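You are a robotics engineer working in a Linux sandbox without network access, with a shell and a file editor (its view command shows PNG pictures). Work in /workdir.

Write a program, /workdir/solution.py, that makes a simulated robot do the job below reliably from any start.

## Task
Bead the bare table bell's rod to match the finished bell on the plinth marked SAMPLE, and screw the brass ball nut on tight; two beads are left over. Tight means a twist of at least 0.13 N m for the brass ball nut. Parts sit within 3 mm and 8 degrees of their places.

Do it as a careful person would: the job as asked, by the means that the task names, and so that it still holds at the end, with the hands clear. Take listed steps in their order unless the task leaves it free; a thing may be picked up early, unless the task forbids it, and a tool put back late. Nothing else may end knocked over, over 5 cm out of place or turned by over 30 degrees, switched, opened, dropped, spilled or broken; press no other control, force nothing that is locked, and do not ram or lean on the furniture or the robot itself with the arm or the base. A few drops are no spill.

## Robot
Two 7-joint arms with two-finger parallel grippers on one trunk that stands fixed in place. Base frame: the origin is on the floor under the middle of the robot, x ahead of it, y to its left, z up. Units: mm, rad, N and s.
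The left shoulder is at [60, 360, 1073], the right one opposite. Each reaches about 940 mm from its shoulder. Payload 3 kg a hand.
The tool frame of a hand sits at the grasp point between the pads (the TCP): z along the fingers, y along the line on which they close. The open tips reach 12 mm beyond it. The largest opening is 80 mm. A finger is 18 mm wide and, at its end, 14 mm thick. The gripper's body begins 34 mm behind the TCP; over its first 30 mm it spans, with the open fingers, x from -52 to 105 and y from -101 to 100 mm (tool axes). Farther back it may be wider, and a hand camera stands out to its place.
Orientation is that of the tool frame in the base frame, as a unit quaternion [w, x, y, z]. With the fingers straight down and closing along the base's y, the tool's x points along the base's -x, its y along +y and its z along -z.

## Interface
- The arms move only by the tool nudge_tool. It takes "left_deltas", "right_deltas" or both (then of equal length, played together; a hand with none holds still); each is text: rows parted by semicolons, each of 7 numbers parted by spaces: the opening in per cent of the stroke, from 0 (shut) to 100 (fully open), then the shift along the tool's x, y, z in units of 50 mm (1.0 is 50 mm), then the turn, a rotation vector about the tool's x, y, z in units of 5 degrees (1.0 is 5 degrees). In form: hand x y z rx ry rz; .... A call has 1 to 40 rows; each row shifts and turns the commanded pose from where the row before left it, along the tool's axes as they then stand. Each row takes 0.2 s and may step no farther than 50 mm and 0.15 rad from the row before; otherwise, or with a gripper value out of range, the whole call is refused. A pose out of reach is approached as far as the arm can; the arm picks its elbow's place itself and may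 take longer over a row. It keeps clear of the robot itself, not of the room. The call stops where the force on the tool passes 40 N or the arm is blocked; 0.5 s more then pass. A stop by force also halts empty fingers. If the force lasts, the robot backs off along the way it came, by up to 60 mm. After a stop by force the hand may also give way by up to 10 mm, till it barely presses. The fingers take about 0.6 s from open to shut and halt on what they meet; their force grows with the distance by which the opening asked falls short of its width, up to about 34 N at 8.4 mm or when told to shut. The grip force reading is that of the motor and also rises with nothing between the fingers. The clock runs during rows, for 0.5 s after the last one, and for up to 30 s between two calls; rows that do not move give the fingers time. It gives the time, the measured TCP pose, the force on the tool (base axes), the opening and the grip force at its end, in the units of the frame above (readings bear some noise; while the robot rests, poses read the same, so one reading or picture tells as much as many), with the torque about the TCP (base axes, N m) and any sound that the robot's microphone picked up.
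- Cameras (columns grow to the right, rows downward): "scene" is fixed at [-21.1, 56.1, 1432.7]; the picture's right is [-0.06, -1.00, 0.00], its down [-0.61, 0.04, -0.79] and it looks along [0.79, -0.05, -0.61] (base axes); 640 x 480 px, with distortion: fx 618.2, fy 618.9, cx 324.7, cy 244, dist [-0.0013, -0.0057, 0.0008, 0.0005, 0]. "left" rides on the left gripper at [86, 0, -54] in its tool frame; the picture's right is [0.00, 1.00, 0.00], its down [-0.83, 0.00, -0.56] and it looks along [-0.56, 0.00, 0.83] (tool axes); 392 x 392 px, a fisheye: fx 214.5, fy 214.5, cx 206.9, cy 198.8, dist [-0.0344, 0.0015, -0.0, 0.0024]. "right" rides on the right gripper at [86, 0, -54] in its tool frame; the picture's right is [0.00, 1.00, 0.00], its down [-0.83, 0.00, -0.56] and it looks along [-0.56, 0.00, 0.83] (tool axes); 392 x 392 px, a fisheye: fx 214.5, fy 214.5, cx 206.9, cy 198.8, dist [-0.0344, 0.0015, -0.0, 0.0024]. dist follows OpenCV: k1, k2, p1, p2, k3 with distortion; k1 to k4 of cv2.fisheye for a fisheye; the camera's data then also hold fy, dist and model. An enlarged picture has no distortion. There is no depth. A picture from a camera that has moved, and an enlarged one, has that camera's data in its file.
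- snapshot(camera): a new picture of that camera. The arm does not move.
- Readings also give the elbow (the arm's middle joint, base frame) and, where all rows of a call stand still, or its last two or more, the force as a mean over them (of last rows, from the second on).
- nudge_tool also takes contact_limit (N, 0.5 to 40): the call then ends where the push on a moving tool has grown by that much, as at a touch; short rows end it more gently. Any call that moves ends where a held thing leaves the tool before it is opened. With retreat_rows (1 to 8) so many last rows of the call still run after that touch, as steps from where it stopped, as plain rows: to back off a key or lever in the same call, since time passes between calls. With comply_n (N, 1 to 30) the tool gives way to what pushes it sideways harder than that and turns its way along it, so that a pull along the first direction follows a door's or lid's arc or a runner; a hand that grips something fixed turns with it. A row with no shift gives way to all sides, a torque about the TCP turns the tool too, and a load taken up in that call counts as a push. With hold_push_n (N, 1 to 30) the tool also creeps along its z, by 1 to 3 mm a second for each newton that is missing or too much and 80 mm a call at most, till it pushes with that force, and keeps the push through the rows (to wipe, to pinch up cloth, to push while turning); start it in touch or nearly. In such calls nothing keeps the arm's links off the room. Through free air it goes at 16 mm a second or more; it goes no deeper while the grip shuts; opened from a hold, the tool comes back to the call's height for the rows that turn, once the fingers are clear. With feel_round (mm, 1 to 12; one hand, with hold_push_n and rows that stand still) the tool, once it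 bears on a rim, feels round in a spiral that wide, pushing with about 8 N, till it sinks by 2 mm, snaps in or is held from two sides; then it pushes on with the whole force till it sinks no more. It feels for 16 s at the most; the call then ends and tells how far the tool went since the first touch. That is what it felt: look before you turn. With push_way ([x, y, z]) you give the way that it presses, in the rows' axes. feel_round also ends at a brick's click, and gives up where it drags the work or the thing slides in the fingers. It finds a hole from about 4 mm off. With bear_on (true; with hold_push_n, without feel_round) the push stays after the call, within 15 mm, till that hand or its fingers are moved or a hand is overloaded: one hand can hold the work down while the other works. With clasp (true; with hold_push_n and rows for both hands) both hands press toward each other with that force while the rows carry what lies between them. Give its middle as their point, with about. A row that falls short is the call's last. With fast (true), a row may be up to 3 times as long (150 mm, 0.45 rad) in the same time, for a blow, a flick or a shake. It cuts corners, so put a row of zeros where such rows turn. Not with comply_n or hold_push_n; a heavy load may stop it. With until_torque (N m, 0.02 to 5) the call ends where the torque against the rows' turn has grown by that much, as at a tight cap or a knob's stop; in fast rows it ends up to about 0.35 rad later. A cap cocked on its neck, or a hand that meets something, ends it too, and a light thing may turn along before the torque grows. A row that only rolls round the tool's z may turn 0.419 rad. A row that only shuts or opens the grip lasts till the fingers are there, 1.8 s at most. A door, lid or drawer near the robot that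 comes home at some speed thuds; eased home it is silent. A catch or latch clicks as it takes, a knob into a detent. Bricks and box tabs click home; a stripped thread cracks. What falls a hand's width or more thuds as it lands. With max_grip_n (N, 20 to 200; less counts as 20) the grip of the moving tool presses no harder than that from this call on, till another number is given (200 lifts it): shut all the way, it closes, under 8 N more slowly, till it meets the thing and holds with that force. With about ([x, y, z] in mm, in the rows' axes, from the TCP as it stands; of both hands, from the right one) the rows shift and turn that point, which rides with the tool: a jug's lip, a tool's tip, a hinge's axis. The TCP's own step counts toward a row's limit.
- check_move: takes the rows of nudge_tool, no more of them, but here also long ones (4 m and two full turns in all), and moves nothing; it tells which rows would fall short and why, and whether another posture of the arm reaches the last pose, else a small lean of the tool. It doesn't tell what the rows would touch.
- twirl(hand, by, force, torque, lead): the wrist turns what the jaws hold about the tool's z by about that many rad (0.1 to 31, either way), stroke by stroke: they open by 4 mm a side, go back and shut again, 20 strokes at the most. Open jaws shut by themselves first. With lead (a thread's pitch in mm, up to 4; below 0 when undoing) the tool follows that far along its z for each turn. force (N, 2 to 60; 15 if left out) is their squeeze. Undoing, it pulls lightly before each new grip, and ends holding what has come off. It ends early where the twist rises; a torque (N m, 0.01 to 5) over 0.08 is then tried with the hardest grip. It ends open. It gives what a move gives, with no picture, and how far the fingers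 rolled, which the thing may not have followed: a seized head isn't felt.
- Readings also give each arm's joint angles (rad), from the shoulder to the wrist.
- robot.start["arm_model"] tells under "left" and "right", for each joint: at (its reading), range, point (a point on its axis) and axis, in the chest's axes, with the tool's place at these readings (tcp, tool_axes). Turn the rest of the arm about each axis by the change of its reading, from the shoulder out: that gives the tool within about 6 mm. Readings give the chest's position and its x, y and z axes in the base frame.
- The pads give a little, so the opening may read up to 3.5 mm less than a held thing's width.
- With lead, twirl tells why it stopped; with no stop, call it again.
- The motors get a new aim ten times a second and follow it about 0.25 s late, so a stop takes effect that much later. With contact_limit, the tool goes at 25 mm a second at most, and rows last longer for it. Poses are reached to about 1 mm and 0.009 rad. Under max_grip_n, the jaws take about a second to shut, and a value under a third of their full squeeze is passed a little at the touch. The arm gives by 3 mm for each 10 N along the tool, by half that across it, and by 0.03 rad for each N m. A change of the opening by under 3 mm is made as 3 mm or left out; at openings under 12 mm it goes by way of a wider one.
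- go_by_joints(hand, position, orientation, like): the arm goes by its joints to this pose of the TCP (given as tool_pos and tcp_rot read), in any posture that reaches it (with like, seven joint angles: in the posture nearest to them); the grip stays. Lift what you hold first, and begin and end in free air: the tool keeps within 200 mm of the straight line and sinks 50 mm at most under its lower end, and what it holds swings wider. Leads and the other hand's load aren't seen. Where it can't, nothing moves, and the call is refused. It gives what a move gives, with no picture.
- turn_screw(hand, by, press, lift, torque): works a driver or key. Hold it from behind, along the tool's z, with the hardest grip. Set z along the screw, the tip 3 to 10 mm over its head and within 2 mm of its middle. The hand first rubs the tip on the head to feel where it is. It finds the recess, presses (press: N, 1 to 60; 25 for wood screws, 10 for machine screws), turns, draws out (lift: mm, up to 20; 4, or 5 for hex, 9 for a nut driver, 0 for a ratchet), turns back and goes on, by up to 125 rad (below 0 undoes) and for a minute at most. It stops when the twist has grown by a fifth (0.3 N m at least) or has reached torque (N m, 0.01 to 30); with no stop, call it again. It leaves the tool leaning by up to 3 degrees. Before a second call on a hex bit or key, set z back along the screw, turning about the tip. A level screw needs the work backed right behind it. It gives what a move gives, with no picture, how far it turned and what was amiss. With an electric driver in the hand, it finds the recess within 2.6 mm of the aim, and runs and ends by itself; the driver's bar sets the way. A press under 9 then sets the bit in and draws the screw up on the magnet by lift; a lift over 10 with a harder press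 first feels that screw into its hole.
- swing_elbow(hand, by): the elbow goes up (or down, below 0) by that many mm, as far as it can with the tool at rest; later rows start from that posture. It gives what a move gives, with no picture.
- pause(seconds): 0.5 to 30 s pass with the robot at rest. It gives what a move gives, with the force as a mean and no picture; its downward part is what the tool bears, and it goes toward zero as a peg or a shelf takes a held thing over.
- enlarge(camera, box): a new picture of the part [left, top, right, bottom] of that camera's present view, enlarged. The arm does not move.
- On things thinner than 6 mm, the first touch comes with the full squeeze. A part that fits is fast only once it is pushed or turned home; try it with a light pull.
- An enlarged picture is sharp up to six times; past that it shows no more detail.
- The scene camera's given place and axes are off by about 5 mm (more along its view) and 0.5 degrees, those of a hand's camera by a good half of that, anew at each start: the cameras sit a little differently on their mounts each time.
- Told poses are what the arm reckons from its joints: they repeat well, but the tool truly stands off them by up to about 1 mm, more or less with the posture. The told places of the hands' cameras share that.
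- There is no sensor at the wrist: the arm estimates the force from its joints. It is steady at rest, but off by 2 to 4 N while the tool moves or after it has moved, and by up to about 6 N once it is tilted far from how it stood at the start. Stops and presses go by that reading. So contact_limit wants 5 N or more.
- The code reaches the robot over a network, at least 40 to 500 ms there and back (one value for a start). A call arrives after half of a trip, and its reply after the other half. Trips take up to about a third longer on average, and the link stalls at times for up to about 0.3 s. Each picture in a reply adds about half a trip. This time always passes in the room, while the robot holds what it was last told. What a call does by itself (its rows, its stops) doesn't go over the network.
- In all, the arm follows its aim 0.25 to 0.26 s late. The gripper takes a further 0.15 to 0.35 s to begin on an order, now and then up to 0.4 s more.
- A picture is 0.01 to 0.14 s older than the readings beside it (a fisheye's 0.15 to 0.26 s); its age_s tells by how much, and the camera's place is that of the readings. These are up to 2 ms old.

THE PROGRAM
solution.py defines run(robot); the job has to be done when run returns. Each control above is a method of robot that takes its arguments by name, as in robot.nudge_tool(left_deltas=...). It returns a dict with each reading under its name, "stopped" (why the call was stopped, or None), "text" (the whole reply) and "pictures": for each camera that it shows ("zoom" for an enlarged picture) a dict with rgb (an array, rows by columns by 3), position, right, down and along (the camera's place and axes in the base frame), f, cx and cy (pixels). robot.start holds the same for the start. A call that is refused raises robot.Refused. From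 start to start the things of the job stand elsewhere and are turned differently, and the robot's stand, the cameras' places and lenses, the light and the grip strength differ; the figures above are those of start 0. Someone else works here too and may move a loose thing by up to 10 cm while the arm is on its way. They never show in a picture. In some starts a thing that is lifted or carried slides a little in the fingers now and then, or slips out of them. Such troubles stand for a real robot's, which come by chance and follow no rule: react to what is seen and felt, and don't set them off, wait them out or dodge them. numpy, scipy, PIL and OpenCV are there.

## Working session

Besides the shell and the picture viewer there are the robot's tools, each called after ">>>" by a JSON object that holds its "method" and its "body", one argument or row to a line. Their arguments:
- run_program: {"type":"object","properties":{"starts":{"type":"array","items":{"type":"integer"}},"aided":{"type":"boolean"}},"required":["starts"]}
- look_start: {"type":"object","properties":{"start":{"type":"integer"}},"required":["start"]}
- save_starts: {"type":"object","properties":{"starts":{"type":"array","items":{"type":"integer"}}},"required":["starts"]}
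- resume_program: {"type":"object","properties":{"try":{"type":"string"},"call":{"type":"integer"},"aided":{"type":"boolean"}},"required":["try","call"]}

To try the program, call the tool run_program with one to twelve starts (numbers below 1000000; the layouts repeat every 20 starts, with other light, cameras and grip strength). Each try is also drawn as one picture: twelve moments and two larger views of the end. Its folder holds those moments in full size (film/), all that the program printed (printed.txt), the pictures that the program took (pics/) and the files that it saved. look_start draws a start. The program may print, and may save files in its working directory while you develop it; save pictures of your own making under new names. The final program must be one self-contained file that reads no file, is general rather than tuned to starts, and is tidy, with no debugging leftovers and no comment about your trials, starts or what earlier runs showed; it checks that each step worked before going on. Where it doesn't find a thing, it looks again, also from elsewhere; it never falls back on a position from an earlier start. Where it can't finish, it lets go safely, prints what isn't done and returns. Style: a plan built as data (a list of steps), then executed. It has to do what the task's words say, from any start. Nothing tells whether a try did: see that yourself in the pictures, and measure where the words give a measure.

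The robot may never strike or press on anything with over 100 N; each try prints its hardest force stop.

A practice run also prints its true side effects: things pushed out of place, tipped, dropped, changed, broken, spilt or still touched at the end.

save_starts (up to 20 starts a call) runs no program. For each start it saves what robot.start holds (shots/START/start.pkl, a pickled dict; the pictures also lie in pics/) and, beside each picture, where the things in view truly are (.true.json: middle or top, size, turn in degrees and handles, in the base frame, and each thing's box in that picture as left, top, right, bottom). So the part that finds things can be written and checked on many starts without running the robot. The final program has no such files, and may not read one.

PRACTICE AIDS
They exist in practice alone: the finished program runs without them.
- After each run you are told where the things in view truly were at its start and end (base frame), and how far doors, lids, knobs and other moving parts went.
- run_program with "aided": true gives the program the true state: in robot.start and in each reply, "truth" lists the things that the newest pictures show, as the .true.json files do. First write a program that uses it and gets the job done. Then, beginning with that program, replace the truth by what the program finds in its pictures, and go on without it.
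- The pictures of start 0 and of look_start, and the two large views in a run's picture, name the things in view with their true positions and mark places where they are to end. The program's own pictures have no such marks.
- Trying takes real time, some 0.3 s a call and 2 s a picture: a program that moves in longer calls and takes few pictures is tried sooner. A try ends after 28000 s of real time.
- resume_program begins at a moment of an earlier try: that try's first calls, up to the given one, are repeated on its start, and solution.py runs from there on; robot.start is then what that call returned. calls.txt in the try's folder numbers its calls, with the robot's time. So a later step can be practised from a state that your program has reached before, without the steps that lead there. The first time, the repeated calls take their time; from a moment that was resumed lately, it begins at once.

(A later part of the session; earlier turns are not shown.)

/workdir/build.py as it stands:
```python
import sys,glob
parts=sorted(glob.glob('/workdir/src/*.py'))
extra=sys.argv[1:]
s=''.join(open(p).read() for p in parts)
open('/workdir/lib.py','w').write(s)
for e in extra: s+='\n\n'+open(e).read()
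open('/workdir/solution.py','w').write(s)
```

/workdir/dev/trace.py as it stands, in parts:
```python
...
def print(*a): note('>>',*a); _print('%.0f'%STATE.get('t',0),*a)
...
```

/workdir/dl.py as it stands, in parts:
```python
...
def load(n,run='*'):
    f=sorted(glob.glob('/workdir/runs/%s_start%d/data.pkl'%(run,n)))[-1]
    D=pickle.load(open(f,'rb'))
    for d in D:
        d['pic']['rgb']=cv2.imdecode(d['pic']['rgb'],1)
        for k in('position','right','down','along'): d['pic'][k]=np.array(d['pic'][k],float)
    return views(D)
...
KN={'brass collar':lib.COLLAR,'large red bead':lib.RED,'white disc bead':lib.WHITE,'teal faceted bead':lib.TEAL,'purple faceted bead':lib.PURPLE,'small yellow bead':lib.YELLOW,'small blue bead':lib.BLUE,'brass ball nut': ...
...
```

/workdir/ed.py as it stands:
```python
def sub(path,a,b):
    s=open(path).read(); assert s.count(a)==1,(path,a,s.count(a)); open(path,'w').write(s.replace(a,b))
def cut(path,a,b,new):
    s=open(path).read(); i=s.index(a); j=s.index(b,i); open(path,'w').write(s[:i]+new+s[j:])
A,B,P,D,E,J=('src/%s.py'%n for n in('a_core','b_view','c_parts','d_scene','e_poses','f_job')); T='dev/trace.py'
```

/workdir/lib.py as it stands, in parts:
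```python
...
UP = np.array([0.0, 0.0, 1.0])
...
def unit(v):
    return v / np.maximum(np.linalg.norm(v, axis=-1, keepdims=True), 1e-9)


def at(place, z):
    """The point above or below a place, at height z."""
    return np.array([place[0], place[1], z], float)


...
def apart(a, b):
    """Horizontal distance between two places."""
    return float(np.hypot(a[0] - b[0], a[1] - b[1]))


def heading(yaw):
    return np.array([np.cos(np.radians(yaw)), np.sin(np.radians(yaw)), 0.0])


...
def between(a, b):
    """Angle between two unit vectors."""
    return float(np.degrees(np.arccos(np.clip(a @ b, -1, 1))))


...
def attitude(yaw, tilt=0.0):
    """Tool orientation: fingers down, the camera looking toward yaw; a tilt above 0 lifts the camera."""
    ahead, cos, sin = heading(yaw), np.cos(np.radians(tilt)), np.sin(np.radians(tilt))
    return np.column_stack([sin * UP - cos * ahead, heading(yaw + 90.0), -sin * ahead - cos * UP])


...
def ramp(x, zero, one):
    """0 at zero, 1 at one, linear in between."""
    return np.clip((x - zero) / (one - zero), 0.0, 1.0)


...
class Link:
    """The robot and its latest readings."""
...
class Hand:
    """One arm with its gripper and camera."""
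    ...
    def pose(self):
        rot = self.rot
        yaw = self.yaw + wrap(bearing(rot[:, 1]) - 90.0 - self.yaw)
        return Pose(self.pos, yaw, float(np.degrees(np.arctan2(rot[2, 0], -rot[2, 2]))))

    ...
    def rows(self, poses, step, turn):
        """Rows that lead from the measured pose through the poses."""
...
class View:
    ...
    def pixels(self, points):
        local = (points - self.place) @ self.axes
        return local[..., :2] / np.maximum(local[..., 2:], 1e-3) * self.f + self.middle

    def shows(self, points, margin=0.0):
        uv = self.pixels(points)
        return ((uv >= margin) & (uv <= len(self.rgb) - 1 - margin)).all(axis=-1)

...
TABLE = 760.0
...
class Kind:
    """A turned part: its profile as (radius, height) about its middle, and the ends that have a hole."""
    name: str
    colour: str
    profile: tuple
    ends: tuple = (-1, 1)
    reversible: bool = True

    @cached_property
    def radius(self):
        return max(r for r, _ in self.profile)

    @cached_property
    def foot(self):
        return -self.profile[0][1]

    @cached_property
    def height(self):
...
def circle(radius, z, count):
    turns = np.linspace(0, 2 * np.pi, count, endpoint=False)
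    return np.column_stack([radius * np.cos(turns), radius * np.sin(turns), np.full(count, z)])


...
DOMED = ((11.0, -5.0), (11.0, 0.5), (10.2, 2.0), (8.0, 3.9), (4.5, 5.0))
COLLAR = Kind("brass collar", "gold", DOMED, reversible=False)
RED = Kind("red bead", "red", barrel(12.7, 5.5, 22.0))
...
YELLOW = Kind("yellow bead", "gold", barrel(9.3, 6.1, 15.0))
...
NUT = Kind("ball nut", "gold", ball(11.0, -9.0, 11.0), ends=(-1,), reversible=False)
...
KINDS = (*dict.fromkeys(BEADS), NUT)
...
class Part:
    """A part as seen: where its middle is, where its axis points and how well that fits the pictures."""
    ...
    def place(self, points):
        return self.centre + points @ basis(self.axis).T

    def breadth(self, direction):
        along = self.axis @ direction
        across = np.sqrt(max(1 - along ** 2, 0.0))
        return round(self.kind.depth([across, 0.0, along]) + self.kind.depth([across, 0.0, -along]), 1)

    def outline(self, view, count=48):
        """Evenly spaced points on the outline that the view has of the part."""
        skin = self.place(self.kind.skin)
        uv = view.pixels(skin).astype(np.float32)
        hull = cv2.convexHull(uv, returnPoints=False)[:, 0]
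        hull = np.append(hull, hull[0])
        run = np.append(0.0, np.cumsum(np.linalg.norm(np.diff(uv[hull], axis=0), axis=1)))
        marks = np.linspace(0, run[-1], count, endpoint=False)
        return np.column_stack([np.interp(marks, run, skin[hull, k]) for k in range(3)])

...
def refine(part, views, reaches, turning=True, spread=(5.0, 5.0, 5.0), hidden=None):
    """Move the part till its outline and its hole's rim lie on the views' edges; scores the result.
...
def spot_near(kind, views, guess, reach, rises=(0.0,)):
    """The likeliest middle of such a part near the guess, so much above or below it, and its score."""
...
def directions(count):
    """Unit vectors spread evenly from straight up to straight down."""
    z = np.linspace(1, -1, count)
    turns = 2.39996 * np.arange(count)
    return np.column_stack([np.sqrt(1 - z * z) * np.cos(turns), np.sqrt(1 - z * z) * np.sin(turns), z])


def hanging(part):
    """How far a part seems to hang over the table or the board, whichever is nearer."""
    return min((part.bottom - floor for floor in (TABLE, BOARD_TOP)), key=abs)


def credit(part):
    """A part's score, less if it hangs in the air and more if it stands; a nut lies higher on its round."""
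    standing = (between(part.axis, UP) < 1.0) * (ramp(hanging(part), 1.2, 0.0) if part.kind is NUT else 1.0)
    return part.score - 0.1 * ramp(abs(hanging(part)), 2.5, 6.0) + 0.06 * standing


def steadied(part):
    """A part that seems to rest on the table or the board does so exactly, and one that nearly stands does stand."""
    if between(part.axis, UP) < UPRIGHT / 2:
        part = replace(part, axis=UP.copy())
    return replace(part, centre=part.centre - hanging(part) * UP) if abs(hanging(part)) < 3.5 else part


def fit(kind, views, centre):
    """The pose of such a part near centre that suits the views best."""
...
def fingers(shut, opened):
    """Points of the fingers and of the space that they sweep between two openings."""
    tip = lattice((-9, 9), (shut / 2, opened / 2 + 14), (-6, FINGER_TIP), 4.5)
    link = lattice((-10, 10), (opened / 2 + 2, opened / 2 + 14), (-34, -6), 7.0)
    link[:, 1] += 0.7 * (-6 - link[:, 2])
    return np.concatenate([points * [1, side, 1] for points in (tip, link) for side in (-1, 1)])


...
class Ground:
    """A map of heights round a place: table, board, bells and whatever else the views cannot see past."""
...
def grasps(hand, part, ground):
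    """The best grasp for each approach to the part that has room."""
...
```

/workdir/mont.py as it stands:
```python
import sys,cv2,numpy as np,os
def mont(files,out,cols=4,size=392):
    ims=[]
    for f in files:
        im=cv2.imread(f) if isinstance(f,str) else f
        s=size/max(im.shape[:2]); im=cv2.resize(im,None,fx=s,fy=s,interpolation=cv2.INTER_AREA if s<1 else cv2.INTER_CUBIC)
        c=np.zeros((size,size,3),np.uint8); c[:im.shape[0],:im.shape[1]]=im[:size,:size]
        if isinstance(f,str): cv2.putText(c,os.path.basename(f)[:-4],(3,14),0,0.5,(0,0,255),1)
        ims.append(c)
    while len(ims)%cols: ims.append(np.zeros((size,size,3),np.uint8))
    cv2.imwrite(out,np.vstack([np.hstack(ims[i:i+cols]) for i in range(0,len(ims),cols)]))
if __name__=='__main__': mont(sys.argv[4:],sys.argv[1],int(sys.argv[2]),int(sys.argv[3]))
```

View /workdir/v/m.png

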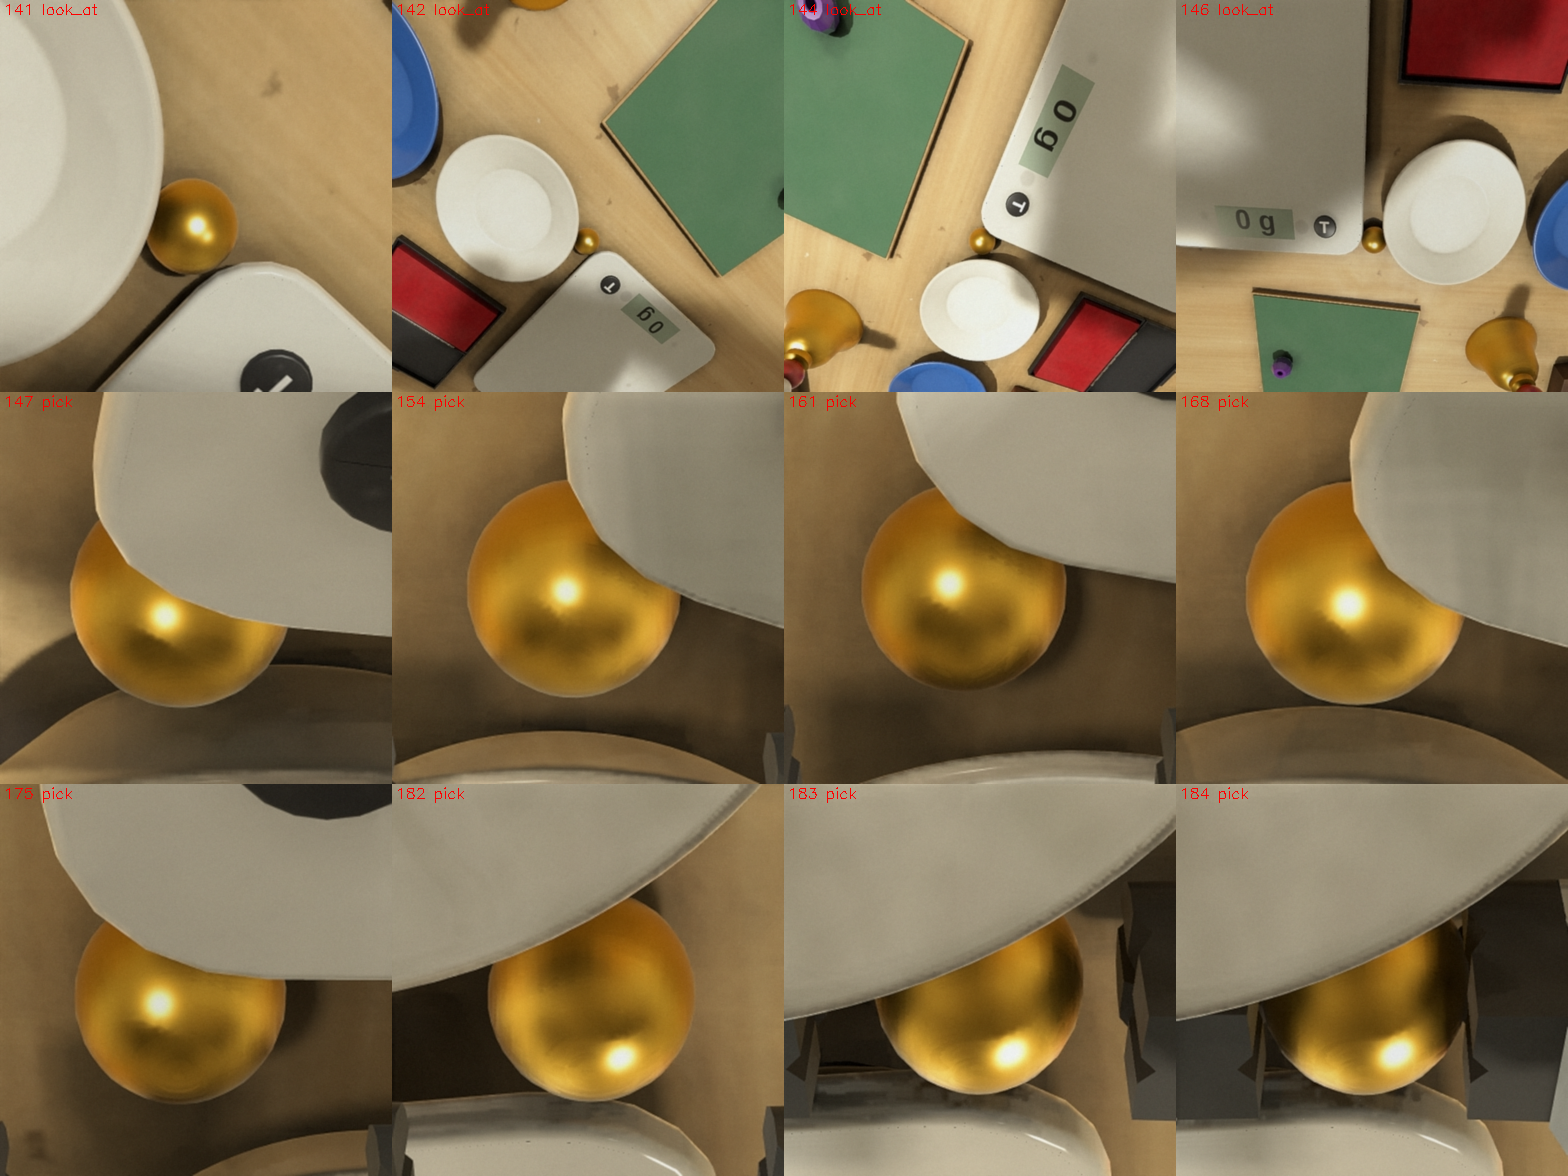

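```bash
cd /workdir; awk '$2>1035 && $2<1295 {print $4}' runs/037_start63/calls.txt | uniq -c | grep check_move | tr '\n' ' '; echo; grep -h -A3 "ball nut c\[73" runs/031_start43/log.txt | cut -c1-150 | head; cat > t_x.py <<'E'
from dl import *
from lib import *
from mont import mont
np.set_printoptions(precision=2,suppress=True,linewidth=200)
class R:
    start={'pictures':{'left':None,'right':None}}
link=Link(R); H=[Hand(link,s) for s in('right','left')]
board=cv2.boxPoints(((587,122),(165,165),-94)); bells=(np.array([619.,-58,760]),np.array([561.,-178,786]))
ims=[]
def ex(D,i):
    wide=[D[i+k]['v'] for k in(1,3,5)]; close=[D[i+k]['v'] for k in(0,2,4)]
    c,s=spot_near(NUT,close,np.array([732,85,769.]),18.,range(0,25,3)); p=steadied(fit(NUT,close,c))
    G=Ground(p.centre,200.,board,bells,wide,[p]); O=sorted(grasps(H[0],p,G)+grasps(H[1],p,G),key=lambda o:-o.merit)
    print(i,p.centre,p.axis,[ '%s y%.0f t%.0f m%.0f'%(o.hand.side[0],o.pose.yaw,o.pose.tilt,o.merit) for o in O[:8]])
    h=np.clip((G.heights[150:251,150:251]-755)*8,0,255).astype(np.uint8); im=cv2.cvtColor(cv2.resize(h,(404,404),interpolation=cv2.INTER_NEAREST),cv2.COLOR_GRAY2BGR)
    o=O[0]; w=p.breadth(heading(o.pose.yaw+90)); pts=o.pose.pos+fingers(w,o.opening)@attitude(o.pose.yaw,o.pose.tilt).T
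    for q in pts[pts[:,2]<785]: cv2.circle(im,(int((q[1]-p.centre[1]+50.5)*4),int((q[0]-p.centre[0]+50.5)*4)),1,(0,0,255),-1)
    cv2.circle(im,(202,202),44,(0,255,255),1); ims.append(im)
D=load(63,'037')
for i in (141,148,155,162,169,176): ex(D,i)
D=load(43,'031')
for i,d in enumerate(D):
    if d['tag']=='look_at' and D[i-1]['tag']!='look_at' and apart(d['v'].tool_pos,[732,85])<15: ex(D,i)
mont(ims,'v/m.png',4,404)
E
python3 t_x.py
```

```text
      2 check_move       1 check_move       1 check_move       1 check_move       2 check_move       1 check_move       1 check_move       1 check_move       2 check_move       1 check_move       1 check_move       1 check_move       2 check_move       1 check_move       1 check_move       1 check_move       2 check_move       1 check_move       1 check_move       1 check_move       2 check_move 
 933.2 #174 fit <look_at ball nut c[731.58  84.8  768.83] a[-0.17  0.74 -0.66] lean49 e0.76 h0.08 
 933.2 #174 first_in_reach <pick [-34.48, left, P([731.9   83.43 775.42] y-77 t-15), 31.90] 
 948.8 #175 refine <pick ball nut c[731.13  85.44 771.  ] a[-0.17  0.74 -0.66] lean49 e0.59 h0.00 
 951.0 #175 STOP nudge_tool stopped in row 7 (left hand): the force on the tool changed by as much as was asked; the commanded pose now lies on the ro
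 951.0 #175 >> start the nut: something is in the way to the ball nut
 969.8 #181 bell_peaks <watch_bell [[[617.13 -58.48 759.99], 0.92]] 
 969.8 #181 fit <look_at ball nut c[731.38  84.83 768.41] a[ 0. -0.  1.] lean0 e0.82 h0.00 
 969.8 #181 first_in_reach <pick [-24.74, left, P([731.38  84.83 773.5 ] y-97 t0), 27.90] 
 985.8 #182 refine <pick ball nut c[731.19  82.8  769.  ] a[0. 0. 1.] lean0 e0.57 h0.00 
 988.4 #182 STOP nudge_tool stopped in row 9 (left hand): the force on the tool changed by as much as was asked; the commanded pose now lies on the ro
141 [732.07  84.18 771.  ] [-0.15  0.75 -0.65] ['l y-79 t-20 m-52', 'l y-79 t10 m-52', 'l y-79 t-15 m-53', 'l y-79 t15 m-53', 'l y-79 t-10 m-54', 'l y-79 t-5 m-55', 'l y-67 t0 m-56', 'l y-79 t0 m-57']
148 [732.05  84.33 770.98] [-0.38  0.92  0.05] ['l y-68 t0 m-36', 'l y-68 t5 m-38', 'l y-68 t10 m-39', 'l y-68 t15 m-41', 'l y-68 t-20 m-41', 'l y-68 t-15 m-42', 'l y-68 t-10 m-43', 'l y-68 t-5 m-44']
155 [732.07  84.1  770.99] [-0.16  0.76 -0.63] ['l y-78 t-20 m-51', 'l y-78 t10 m-51', 'l y-78 t15 m-52', 'l y-78 t-15 m-52', 'l y-78 t-10 m-53', 'l y-78 t-5 m-54', 'l y-67 t0 m-54', 'l y-78 t0 m-56']
162 [731.94  84.3  770.96] [-0.3   0.77 -0.57] ['l y-68 t0 m-48', 'l y-68 t5 m-50', 'l y-68 t10 m-51', 'l y-68 t-20 m-52', 'l y-68 t15 m-52', 'l y-67 t0 m-52', 'l y-68 t-15 m-53', 'l y-68 t-10 m-54']
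169 [731.9   84.25 769.  ] [0. 0. 1.] ['l y-90 t0 m-27', 'l y-67 t0 m-29', 'l y-82 t0 m-30', 'l y-97 t0 m-32', 'l y-60 t0 m-32', 'l y-105 t0 m-33', 'l y-75 t0 m-33', 'l y83 t0 m-34']
176 [731.95  84.25 769.  ] [0. 0. 1.] ['l y83 t0 m-1', 'l y75 t0 m-2', 'l y-90 t0 m-6', 'l y-97 t0 m-7', 'l y-105 t0 m-9', 'l y-82 t0 m-11', 'l y83 t15 m-17', 'r y93 t-15 m-18']
168 [731.58  84.8  771.  ] [-0.18  0.73 -0.66] ['l y-77 t10 m-53', 'l y-77 t-20 m-54', 'l y-77 t15 m-55', 'l y-77 t-15 m-55', 'l y-77 t-10 m-56', 'l y-67 t0 m-57', 'l y-77 t-5 m-57', 'l y-77 t0 m-58']
175 [731.38  84.83 769.  ] [0. 0. 1.] ['l y-67 t0 m-29', 'l y-82 t0 m-33', 'l y-90 t0 m-35', 'l y-97 t0 m-35', 'l y-60 t0 m-35', 'l y-75 t0 m-36', 'l y83 t0 m-37', 'l y-105 t0 m-37']
182 [731.37  84.78 769.  ] [0. 0. 1.] ['l y75 t0 m-6', 'l y-90 t0 m-9', 'l y-97 t0 m-10', 'l y83 t0 m-12', 'l y-105 t0 m-12', 'l y-82 t0 m-13', 'r y94 t-15 m-18', 'l y68 t0 m-24']
```

View /workdir/v/m.png

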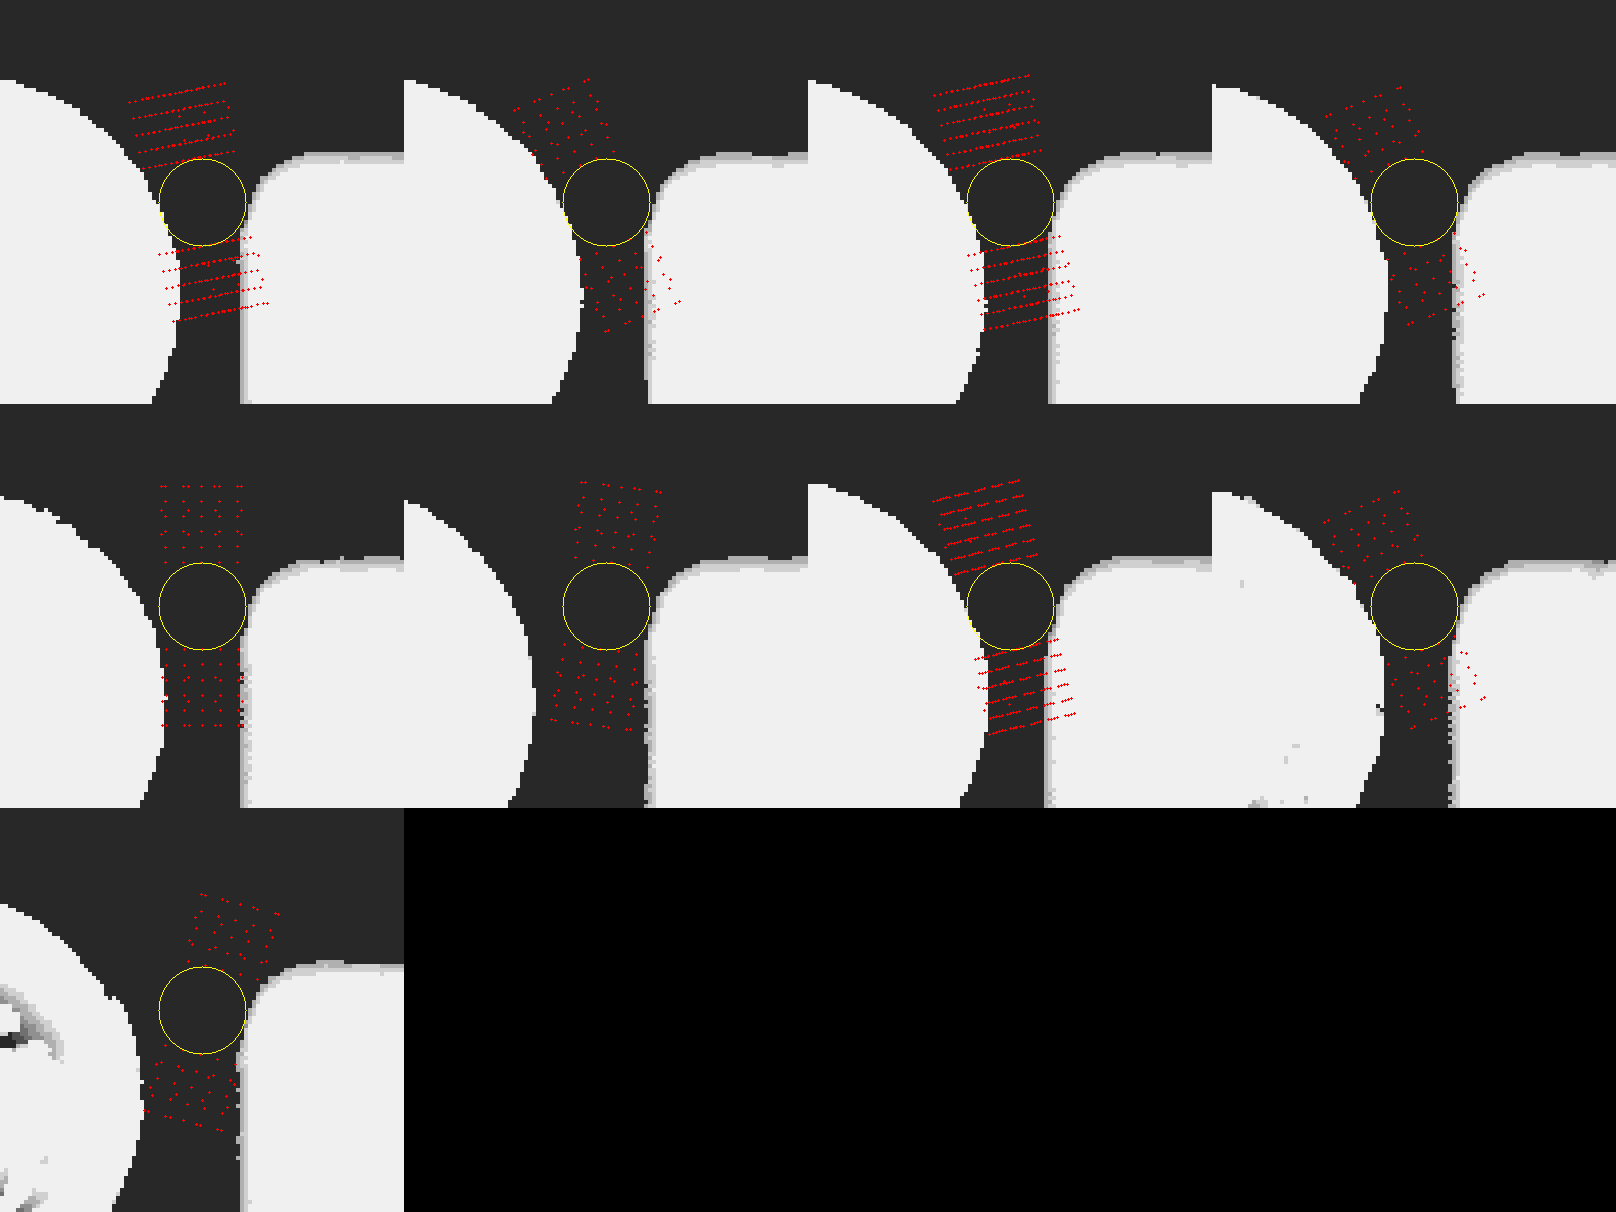

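```bash
cd /workdir; cat > mk_looks.py <<'E'
"""all close looks at collar and nut with truth -> looks2.pkl"""
from dl import *
from lib import *
import os
S=[]
for f in sorted(glob.glob('runs/0*_start*/data.pkl')):
    run=f.split('/')[1][:3]; st=int(f.split('start')[1].split('/')[0])
    if int(run)<24: continue
    try: D=load(st,run)
    except Exception as e: print(f,e); continue
    i=0
    while i+5<len(D):
        if all(D[i+k]['tag']=='look_at' for k in range(6)):
            vs=[D[i+k]['v'] for k in(0,2,4)]; T=[t for k in(0,2,4) for t in D[i+k]['truth'] or [] if t['name'] in KN and t['centre'][2]<800]
            T=[t for t in T if all(v.shows(np.array(t['centre'],float),110) for v in vs)]
            if T and len({t['name'] for t in T})==1 and np.ptp([t['centre'] for t in T],axis=0).max()<2:
                for v in vs: v.__dict__.pop('smooth',None)
                S.append(dict(run='%s_%d#%d'%(run,st,i),hand=D[i]['hand'],t=T[0],views=vs))
            i+=6
        else: i+=1
pickle.dump(S,open('looks2.pkl','wb'))
import collections; print(collections.Counter((s['t']['name'],s['t']['tilt']>8) for s in S))
E
python3 mk_looks.py; ls -la looks2.pkl
```

```text
Counter({('brass collar', False): 124, ('brass ball nut', False): 120, ('small yellow bead', False): 107, ('white disc bead', False): 75, ('large red bead', False): 58, ('brass ball nut', True): 52, ('teal faceted bead', False): 46, ('teal faceted bead', True): 14, ('small yellow bead', True): 14, ('large red bead', True): 5, ('brass collar', True): 4, ('white disc bead', True): 4})
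-rw-r--r-- 1 agent agent 862971649 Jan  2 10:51 looks2.pkl
```

```bash
cd /workdir; cat > mk2.py <<'E'
from dl import *
S=pickle.load(open('looks2.pkl','rb'))
for n,key in(('col','brass collar'),('nut','brass ball nut'),('yel','small yellow bead')):
    pickle.dump([s for s in S if s['t']['name']==key],open('looks_%s.pkl'%n,'wb'))
E
python3 mk2.py; rm looks2.pkl; cat > t_f2.py <<'E'
"""t_f2.py col|nut|yel : fits on logged looks"""
import pickle,sys,os
os.environ['OMP_NUM_THREADS']='1';os.environ['OPENBLAS_NUM_THREADS']='1'
from dl import *
import lib
from lib import *
from multiprocessing import Pool
cv2.setNumThreads(1)
np.set_printoptions(precision=2,suppress=True,linewidth=160)
S=pickle.load(open('looks_%s.pkl'%sys.argv[1],'rb'))
def fit2(kind, views, centre):
    axes = directions(80)[:44 if kind.reversible else None]
    seeds = sorted((refine(Part(kind, centre, axis), views, (2.0, 1.2)) for axis in axes), key=credit)[-5:]
    standing = refine(Part(kind, centre), views, (2.0, 1.5, 1.0, 0.8, 0.8), turning=False)
    return standing,[refine(seed, views, (1.5, 1.0, 0.8, 0.8)) for seed in seeds]
def one(i):
    s=S[i]; k=KN[s['t']['name']]; g=np.array(s['t']['centre'],float); vs=s['views']; res={}
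    for kind in (COLLAR,YELLOW,NUT):
        c,sc=spot_near(kind,vs,at(g+[2,-2,0],TABLE+kind.foot),18.0,np.arange(0,25,3.))
        if sc>.25: res[kind.name]=fit2(kind,vs,c)
    for v in vs:
        for a in('smooth','tones','colours'): v.__dict__.pop(a,None)
    return dict(run=s['run']+s['hand'][0],k=k.name,g=g,tilt=s['t']['tilt'],res={n:[(p.centre,p.axis,p.edge,p.hole) for p in (a,*b)] for n,(a,b) in res.items()})
if __name__=='__main__':
    R=Pool().map(one,range(len(S))); pickle.dump(R,open('fits_%s.pkl'%sys.argv[1],'wb'))
E
cat > t_f3.py <<'E'
import pickle,sys
from lib import *
np.set_printoptions(precision=2,suppress=True,linewidth=170)
K={k.name:k for k in KINDS}
for a in sys.argv[1:]:
    R=pickle.load(open('fits_%s.pkl'%a,'rb')); rows=[]
    for r in R:
        P={n:[Part(K[n],*x) for x in L] for n,L in r['res'].items()}
        if r['k'] not in P: print('none',r['run']); continue
        k=K[r['k']]; fold=lambda t:min(t,180-t) if k.reversible else t; tilt=fold(r['tilt'])
        own=P[r['k']]; good=[p for p in own if abs(fold(between(p.axis,UP))-tilt)<(14 if tilt<8 else 20)]; bad=[p for p in own if not any(p is q for q in good)]
        other=max([credit(p) for n,L in P.items() if n!=r['k'] for p in L],default=0)
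        b=max(own,key=credit); gb=max(good,key=credit,default=None); bb=max(bad,key=credit,default=None)
        rows.append((r['run'],tilt,(credit(gb) if gb else -1)-(credit(bb) if bb else 0),credit(b)-other,b.centre-r['g'],b,bb,own[0]))
    for name,sel in(('standing',[x for x in rows if x[1]<8]),('tilted',[x for x in rows if x[1]>=8])):
        if not sel: continue
        e=np.array([x[4] for x in sel]); m=np.array([x[2] for x in sel])
        print(a,name,len(sel),'wrong',(m<0).sum(),'margin pct',np.percentile(m,[0,10,25,50]),'kind margin',np.percentile([x[3] for x in sel],[0,10,50]),'dz %.1f sd %.1f xy %.1f'%(e[:,2].mean(),e[:,2].std(),np.hypot(e[:,0],e[:,1]).mean()))
        for x in sorted(sel,key=lambda x:x[2])[:int(__import__('os').environ.get('N',8))]:
            bb,s=x[6],x[7]; print('   %-14s tilt%3d m%.2f'%x[:3],'stand e%.2f h%.2f hang%.1f'%(s.edge,s.hole,hanging(s)),'| bad lean%.0f e%.2f h%.2f hang%.1f'%(between(bb.axis,UP),bb.edge,bb.hole,hanging(bb)) if bb else '')
E
time (python3 t_f2.py col; python3 t_f2.py nut); N=14 python3 t_f3.py col nut
```

```text
col standing 124 wrong 22 margin pct [-0.09 -0.04  0.08  0.16] kind margin [0.17 0.21 0.37] dz 0.9 sd 1.1 xy 1.1
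   037_73#213r    tilt  0 m-0.09 stand e0.56 h0.23 hang1.5 | bad lean162 e0.74 h0.21 hang-2.4
   037_73#93r     tilt  0 m-0.08 stand e0.56 h0.23 hang1.6 | bad lean163 e0.73 h0.20 hang-2.4
   037_73#57r     tilt  0 m-0.08 stand e0.55 h0.24 hang1.6 | bad lean163 e0.72 h0.21 hang-2.3
   037_73#201r    tilt  0 m-0.08 stand e0.55 h0.24 hang1.3 | bad lean162 e0.72 h0.21 hang-2.5
   037_73#261r    tilt  0 m-0.07 stand e0.56 h0.24 hang1.6 | bad lean162 e0.72 h0.21 hang-2.3
   037_73#237r    tilt  0 m-0.07 stand e0.53 h0.24 hang1.5 | bad lean162 e0.69 h0.20 hang-2.4
   037_73#177r    tilt  0 m-0.07 stand e0.54 h0.24 hang1.7 | bad lean162 e0.70 h0.21 hang-2.1
   037_73#189r    tilt  0 m-0.06 stand e0.54 h0.24 hang1.8 | bad lean163 e0.68 h0.22 hang-2.2
   037_73#69r     tilt  0 m-0.06 stand e0.61 h0.23 hang1.6 | bad lean162 e0.74 h0.22 hang-2.4
   037_73#117r    tilt  0 m-0.06 stand e0.58 h0.23 hang1.8 | bad lean162 e0.73 h0.21 hang-2.0
   037_73#153r    tilt  0 m-0.06 stand e0.57 h0.24 hang1.7 | bad lean163 e0.71 h0.21 hang-2.4
   037_73#165r    tilt  0 m-0.05 stand e0.58 h0.25 hang2.0 | bad lean162 e0.73 h0.21 hang-2.0
   037_73#273r    tilt  0 m-0.04 stand e0.58 h0.24 hang1.9 | bad lean163 e0.68 h0.25 hang-2.3
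   037_73#81r     tilt  0 m-0.04 stand e0.60 h0.24 hang1.9 | bad lean163 e0.72 h0.22 hang-2.1
col tilted 4 wrong 0 margin pct [0.26 0.27 0.28 0.29] kind margin [0.21 0.22 0.23] dz -0.5 sd 0.5 xy 1.0
   028_33#63r     tilt 30 m0.26 stand e0.63 h0.05 hang-3.2 | bad lean156 e0.84 h-0.00 hang-0.6
   028_33#30r     tilt 30 m0.28 stand e0.60 h0.03 hang-3.0 | bad lean157 e0.82 h-0.03 hang-0.7
   037_73#24r     tilt 30 m0.30 stand e0.61 h0.05 hang-3.9 | bad lean158 e0.77 h-0.03 hang-1.5
   031_53#30r     tilt 30 m0.31 stand e0.61 h0.00 hang3.6 | bad lean158 e0.80 h-0.04 hang-1.6
nut standing 120 wrong 9 margin pct [-0.04  0.01  0.04  0.05] kind margin [0.18 0.2  0.33] dz -1.8 sd 0.5 xy 0.8
   028_23#122l    tilt  0 m-0.04 stand e0.75 h0.00 hang-1.0 | bad lean124 e0.75 h0.11 hang-2.9
   037_63#148l    tilt  0 m-0.03 stand e0.77 h0.00 hang-0.2 | bad lean128 e0.76 h0.09 hang-2.2
   037_63#162l    tilt  0 m-0.02 stand e0.77 h0.00 hang-0.3 | bad lean125 e0.77 h0.08 hang-2.2
   031_43#168l    tilt  0 m-0.02 stand e0.75 h0.00 hang-0.2 | bad lean131 e0.76 h0.08 hang-2.2
   037_63#141l    tilt  0 m-0.01 stand e0.76 h0.00 hang-0.2 | bad lean131 e0.75 h0.08 hang-2.1
   037_63#155l    tilt  0 m-0.01 stand e0.76 h0.00 hang-0.2 | bad lean129 e0.76 h0.08 hang-2.1
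   028_21#24r     tilt  0 m-0.01 stand e0.70 h0.00 hang0.7 | bad lean29 e0.73 h0.00 hang-1.2
   028_23#142l    tilt  0 m-0.00 stand e0.76 h0.00 hang-1.0 | bad lean86 e0.84 h0.00 hang-3.1
   028_23#162l    tilt  0 m-0.00 stand e0.75 h0.00 hang-1.1 | bad lean126 e0.73 h0.09 hang-3.0
   028_23#76l     tilt  0 m0.00 stand e0.75 h0.00 hang-1.2 | bad lean129 e0.74 h0.09 hang-3.1
   028_23#102l    tilt  0 m0.00 stand e0.75 h0.00 hang-1.3 | bad lean129 e0.74 h0.09 hang-3.3
   037_72#24r     tilt  0 m0.01 stand e0.82 h0.00 hang-0.5 | bad lean117 e0.85 h0.02 hang-2.3
   034_76#694r    tilt  0 m0.01 stand e0.81 h0.00 hang0.3 | bad lean61 e0.84 h0.00 hang-1.8
   028_23#56l     tilt  0 m0.01 stand e0.75 h0.00 hang-1.5 | bad lean85 e0.82 h0.00 hang-3.5
nut tilted 52 wrong 1 margin pct [-0.05  0.03  0.04  0.11] kind margin [0.28 0.3  0.35] dz 0.0 sd 0.6 xy 1.3
   032_69#103r    tilt 94 m-0.05 stand e0.78 h0.00 hang2.5 | bad lean115 e0.82 h0.05 hang0.6
   033_41#148r    tilt 42 m0.00 stand e0.85 h0.00 hang1.6 | bad lean12 e0.86 h0.00 hang0.5
   031_41#213r    tilt 69 m0.03 stand e0.77 h0.00 hang1.2 | bad lean41 e0.79 h0.00 hang-0.7
   033_41#85r     tilt 81 m0.03 stand e0.82 h0.00 hang1.0 | bad lean54 e0.83 h0.00 hang-0.9
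   031_41#195r    tilt 68 m0.03 stand e0.78 h0.00 hang1.0 | bad lean0 e0.78 h0.00 hang1.0
   032_69#259r    tilt 81 m0.03 stand e0.78 h0.00 hang1.5 | bad lean59 e0.81 h0.00 hang-0.6
   034_76#679r    tilt 81 m0.03 stand e0.80 h0.00 hang2.0 | bad lean9 e0.81 h0.00 hang1.2
   033_41#32r     tilt 69 m0.03 stand e0.83 h0.00 hang1.2 | bad lean10 e0.84 h0.00 hang0.2
   031_41#207r    tilt 69 m0.03 stand e0.77 h0.00 hang1.7 | bad lean4 e0.78 h0.00 hang1.3
   033_41#215r    tilt 81 m0.03 stand e0.83 h0.00 hang1.4 | bad lean28 e0.84 h0.00 hang-0.5
   032_69#199r    tilt 81 m0.04 stand e0.81 h0.00 hang2.0 | bad lean0 e0.81 h0.00 hang2.0
   032_67#83r     tilt 85 m0.04 stand e0.82 h0.00 hang1.8 | bad lean36 e0.83 h0.00 hang-0.2
   033_41#44r     tilt 69 m0.04 stand e0.81 h0.00 hang0.9 | bad lean0 e0.81 h0.00 hang0.9
   033_41#18r     tilt 68 m0.04 stand e0.79 h0.00 hang1.1 | bad lean0 e0.79 h0.00 hang1.1
real	3m38.116s
user	6m57.030s
sys	0m6.634s
```

```bash
cd /workdir; python3 - <<'E'
from ed import *
sub(P,'''    reversible: bool = True

''','''    reversible: bool = True
    crease: float = -np.inf  # seen from above, the side below this height mirrors the ground and does not show

''')
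sub(P,'''DOMED, reversible=False)''','''DOMED, reversible=False, crease=0.0)''')
sub(P,'''        skin = self.place(self.kind.skin)
        uv =''','''        from_above = self.axis @ unit(view.place - self.centre) > 0.78
        skin = self.place(self.kind.skin[self.kind.skin[:, 2] >= (self.kind.crease if from_above else -np.inf)])
        uv =''')
cut(P,"def credit","def steadied",'''def credit(part):
    """A part's score, less if it hangs in the air or is sunk, and more if it stands."""
    hang, standing = hanging(part), between(part.axis, UP) < 1.0
    if part.kind is NUT:  # only its height tells whether it is on its flat or on its round
        return part.score - 0.1 * (ramp(hang, 2.5, 6.0) + ramp(hang, -1.2, -2.4)) + 0.06 * standing * ramp(hang, 1.2, 0.0)
    return part.score - 0.1 * ramp(abs(hang), 2.5, 6.0) + 0.06 * standing


''')
E
python3 build.py dev/trace.py;  N=5 python3 t_f3.py nut; python3 t_f2.py col;  N=8 python3 t_f3.py col; cat t_neg.py
```

```text
nut standing 120 wrong 1 margin pct [-0.01  0.07  0.12  0.13] kind margin [0.11 0.19 0.33] dz -1.8 sd 0.5 xy 0.8
   028_21#24r     tilt  0 m-0.01 stand e0.70 h0.00 hang0.7 | bad lean29 e0.73 h0.00 hang-1.2
   028_23#36l     tilt  0 m0.01 stand e0.73 h0.00 hang-2.0 | bad lean129 e0.73 h0.09 hang-4.0
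   028_23#122l    tilt  0 m0.05 stand e0.75 h0.00 hang-1.0 | bad lean124 e0.75 h0.11 hang-2.9
   028_25#185r    tilt  0 m0.05 stand e0.90 h0.00 hang-3.0 | bad lean17 e0.91 h0.00 hang-4.5
   037_63#148l    tilt  0 m0.05 stand e0.77 h0.00 hang-0.2 | bad lean128 e0.76 h0.09 hang-2.2
nut tilted 52 wrong 1 margin pct [-0.05  0.03  0.04  0.11] kind margin [0.28 0.3  0.35] dz 0.0 sd 0.6 xy 1.3
   032_69#103r    tilt 94 m-0.05 stand e0.78 h0.00 hang2.5 | bad lean115 e0.82 h0.05 hang0.6
   033_41#148r    tilt 42 m0.00 stand e0.85 h0.00 hang1.6 | bad lean12 e0.86 h0.00 hang0.5
   031_41#213r    tilt 69 m0.03 stand e0.77 h0.00 hang1.2 | bad lean41 e0.79 h0.00 hang-0.7
   033_41#85r     tilt 81 m0.03 stand e0.82 h0.00 hang1.0 | bad lean54 e0.83 h0.00 hang-0.9
   031_41#195r    tilt 68 m0.03 stand e0.78 h0.00 hang1.0 | bad lean0 e0.78 h0.00 hang1.0
col standing 124 wrong 0 margin pct [0.14 0.24 1.17 1.25] kind margin [0.29 0.42 0.56] dz 1.5 sd 0.6 xy 1.0
   037_73#93r     tilt  0 m0.14 stand e0.79 h0.22 hang1.5 | bad lean163 e0.73 h0.20 hang-2.4
   037_73#201r    tilt  0 m0.17 stand e0.76 h0.23 hang1.2 | bad lean164 e0.68 h0.21 hang-2.9
   037_73#153r    tilt  0 m0.17 stand e0.80 h0.23 hang1.6 | bad lean163 e0.71 h0.21 hang-2.4
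   037_73#261r    tilt  0 m0.17 stand e0.80 h0.23 hang1.5 | bad lean163 e0.71 h0.21 hang-2.6
   037_73#273r    tilt  0 m0.17 stand e0.81 h0.23 hang1.8 | bad lean163 e0.68 h0.25 hang-2.3
   037_73#237r    tilt  0 m0.18 stand e0.77 h0.23 hang1.4 | bad lean164 e0.66 h0.22 hang-2.5
   024_6#30r      tilt  0 m0.18 stand e0.94 h0.14 hang1.5 | bad lean179 e0.83 h0.15 hang-3.3
   037_73#81r     tilt  0 m0.19 stand e0.84 h0.23 hang1.9 | bad lean163 e0.72 h0.22 hang-2.1
col tilted 4 wrong 0 margin pct [0.18 0.18 0.18 0.22] kind margin [0.17 0.19 0.25] dz 0.2 sd 0.3 xy 1.0
   037_73#24r     tilt 30 m0.18 stand e0.50 h-0.05 hang2.5 | bad lean158 e0.77 h-0.03 hang-1.5
   028_33#63r     tilt 30 m0.19 stand e0.51 h-0.02 hang3.7 | bad lean156 e0.84 h-0.00 hang-0.6
   031_53#30r     tilt 30 m0.25 stand e0.50 h-0.04 hang2.2 | bad lean158 e0.80 h-0.04 hang-1.6
   028_33#30r     tilt 30 m0.29 stand e0.51 h-0.03 hang2.7 | bad lean157 e0.82 h-0.03 hang-0.7
import sys,os,collections
os.environ['OMP_NUM_THREADS']='1'
from dl import *
from lib import *
np.set_printoptions(precision=2,suppress=True,linewidth=200)
ORDER=(COLLAR,RED,WHITE,TEAL,WHITE,YELLOW,NUT); V=collections.defaultdict(list)
def test(part,views):
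    seen = refine(part, views, (3.0, 2.0, 1.2, 0.8), turning=False, spread=(3.0, 3.0, 3.0))
    colour = np.mean([view.ring(part.kind.colour, seen.centre[None], 0.6 * part.kind.radius) for view in views])
    return seen.edge,colour,seen.centre[2]-part.centre[2],seen.hole
for run,sts in(('035',(30,35,37,38,39)),('031',(42,43,51,52,53))):
  for st in sts:
    D=load(st,run); I=[k for k,d in enumerate(D) if d['tag']=='on_rod']
    for n in range(7):
        vs=[D[I[2*n]]['v'],D[I[2*n+1]]['v']]; b=[t for t in D[I[2*n]]['truth'] if t['name']=='bare table bell'][0]['centre']
        S=stacked(ORDER,at(b,TABLE)); S[-1].centre[2]=916
        V['pos %d'%n].append(test(S[n],vs))
        if n<6: V['neg %d'%(n+1)].append(test(S[n+1],vs))
    I=[k for k,d in enumerate(D) if d['tag']=='thread']
for k in sorted(V,key=lambda k:k[::-1]):
    a=np.array(V[k]); print(k,'edge',a[:,0].min().round(2),a[:,0].max().round(2),'colour',a[:,1].min().round(2),a[:,1].max().round(2),'dz',a[:,2].min().round(1),a[:,2].max().round(1),'hole',a[:,3].min().round(2),a[:,3].max().round(2))
D=load(38,'035'); I=[k for k,d in enumerate(D) if d['tag']=='aim_camera']; print(I)
from mont import mont
mont([D[i]['v'].rgb[...,::-1].copy() for i in I[:6]],'v/m.png',3,330)
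for j,k in((0,BLUE),(3,PURPLE)):
    vs=[D[i]['v'] for i in I[j:j+3]]; T=[t for t in D[I[j]]['truth'] if KN.get(t['name']) is k][0]; c=np.array(T['centre'],float)
    for v in vs:
        s=spot_near(k,[v],c,18.); p=refine(Part(k,s[0]),[v],(2.,1.2,.8,.8),False); print(k.name,c,s[1],p.centre,round(p.edge,2),round(p.hole,2))
```

```bash
cd /workdir; cat > t_x.py <<'E'
from dl import *
from lib import *
from mont import mont
np.set_printoptions(precision=2,suppress=True,linewidth=200)
ims=[]
for run,st,I in(('037',73,(303,304)),('037',62,None),('037',72,None),('037',61,None)):
    D=load(st,run)
    I=I or [i for i,d in enumerate(D) if d['tag']=='pick'][:2]
    for i in I:
        v=D[i]['v']; T=[t for t in D[i]['truth'] if t['name']=='brass collar'][0]; c=np.array(T['centre'],float)
        p=refine(Part(COLLAR,c),[v],(2,1.2,.8,.6),False,(3,3,.02)); print(p.centre-c,p.edge,p.hole)
        im=cv2.resize((255*(v.rgb[...,::-1]/255.)**.7).astype(np.uint8),None,fx=2,fy=2)
        for r,z,col in((11,-5,(255,0,255)),(11,.5,(255,0,0)),(11,2,(0,0,255)),(3.9,5,(255,0,255))):
            for u in v.pixels(p.place(circle(r,z,60))): cv2.circle(im,(int(2*u[0]+.5),int(2*u[1]+.5)),2,col,-1)
        for u in v.pixels(p.outline(v,90)): cv2.circle(im,(int(2*u[0]+.5),int(2*u[1]+.5)),1,(255,255,255),-1)
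        ims.append(im[90:690,90:690])
mont(ims,'v/m.png',4,450)
E
python3 t_x.py
```

```text
[-0.46  0.21  0.  ] 0.5503134592811049 0.3110140607157795
[-0.4   0.14  0.01] 0.6162776566413333 0.2906671625534552
[ 0.79  0.49 -0.25] 0.8598767793242823 0.2160118659507279
[ 1.06  0.95 -0.37] 0.8240757188757417 0.22713509557351558
[-1.81  1.38  0.02] 0.7703025097188144 0.26337724799846
[-2.38  1.77 -0.01] 0.8208896088330603 0.2454179426128004
[-0.26 -0.97 -0.  ] 0.7265241771295768 0.2375950756176553
[ 0.22 -1.16  0.01] 0.7997417422355296 0.24769738081368448
```

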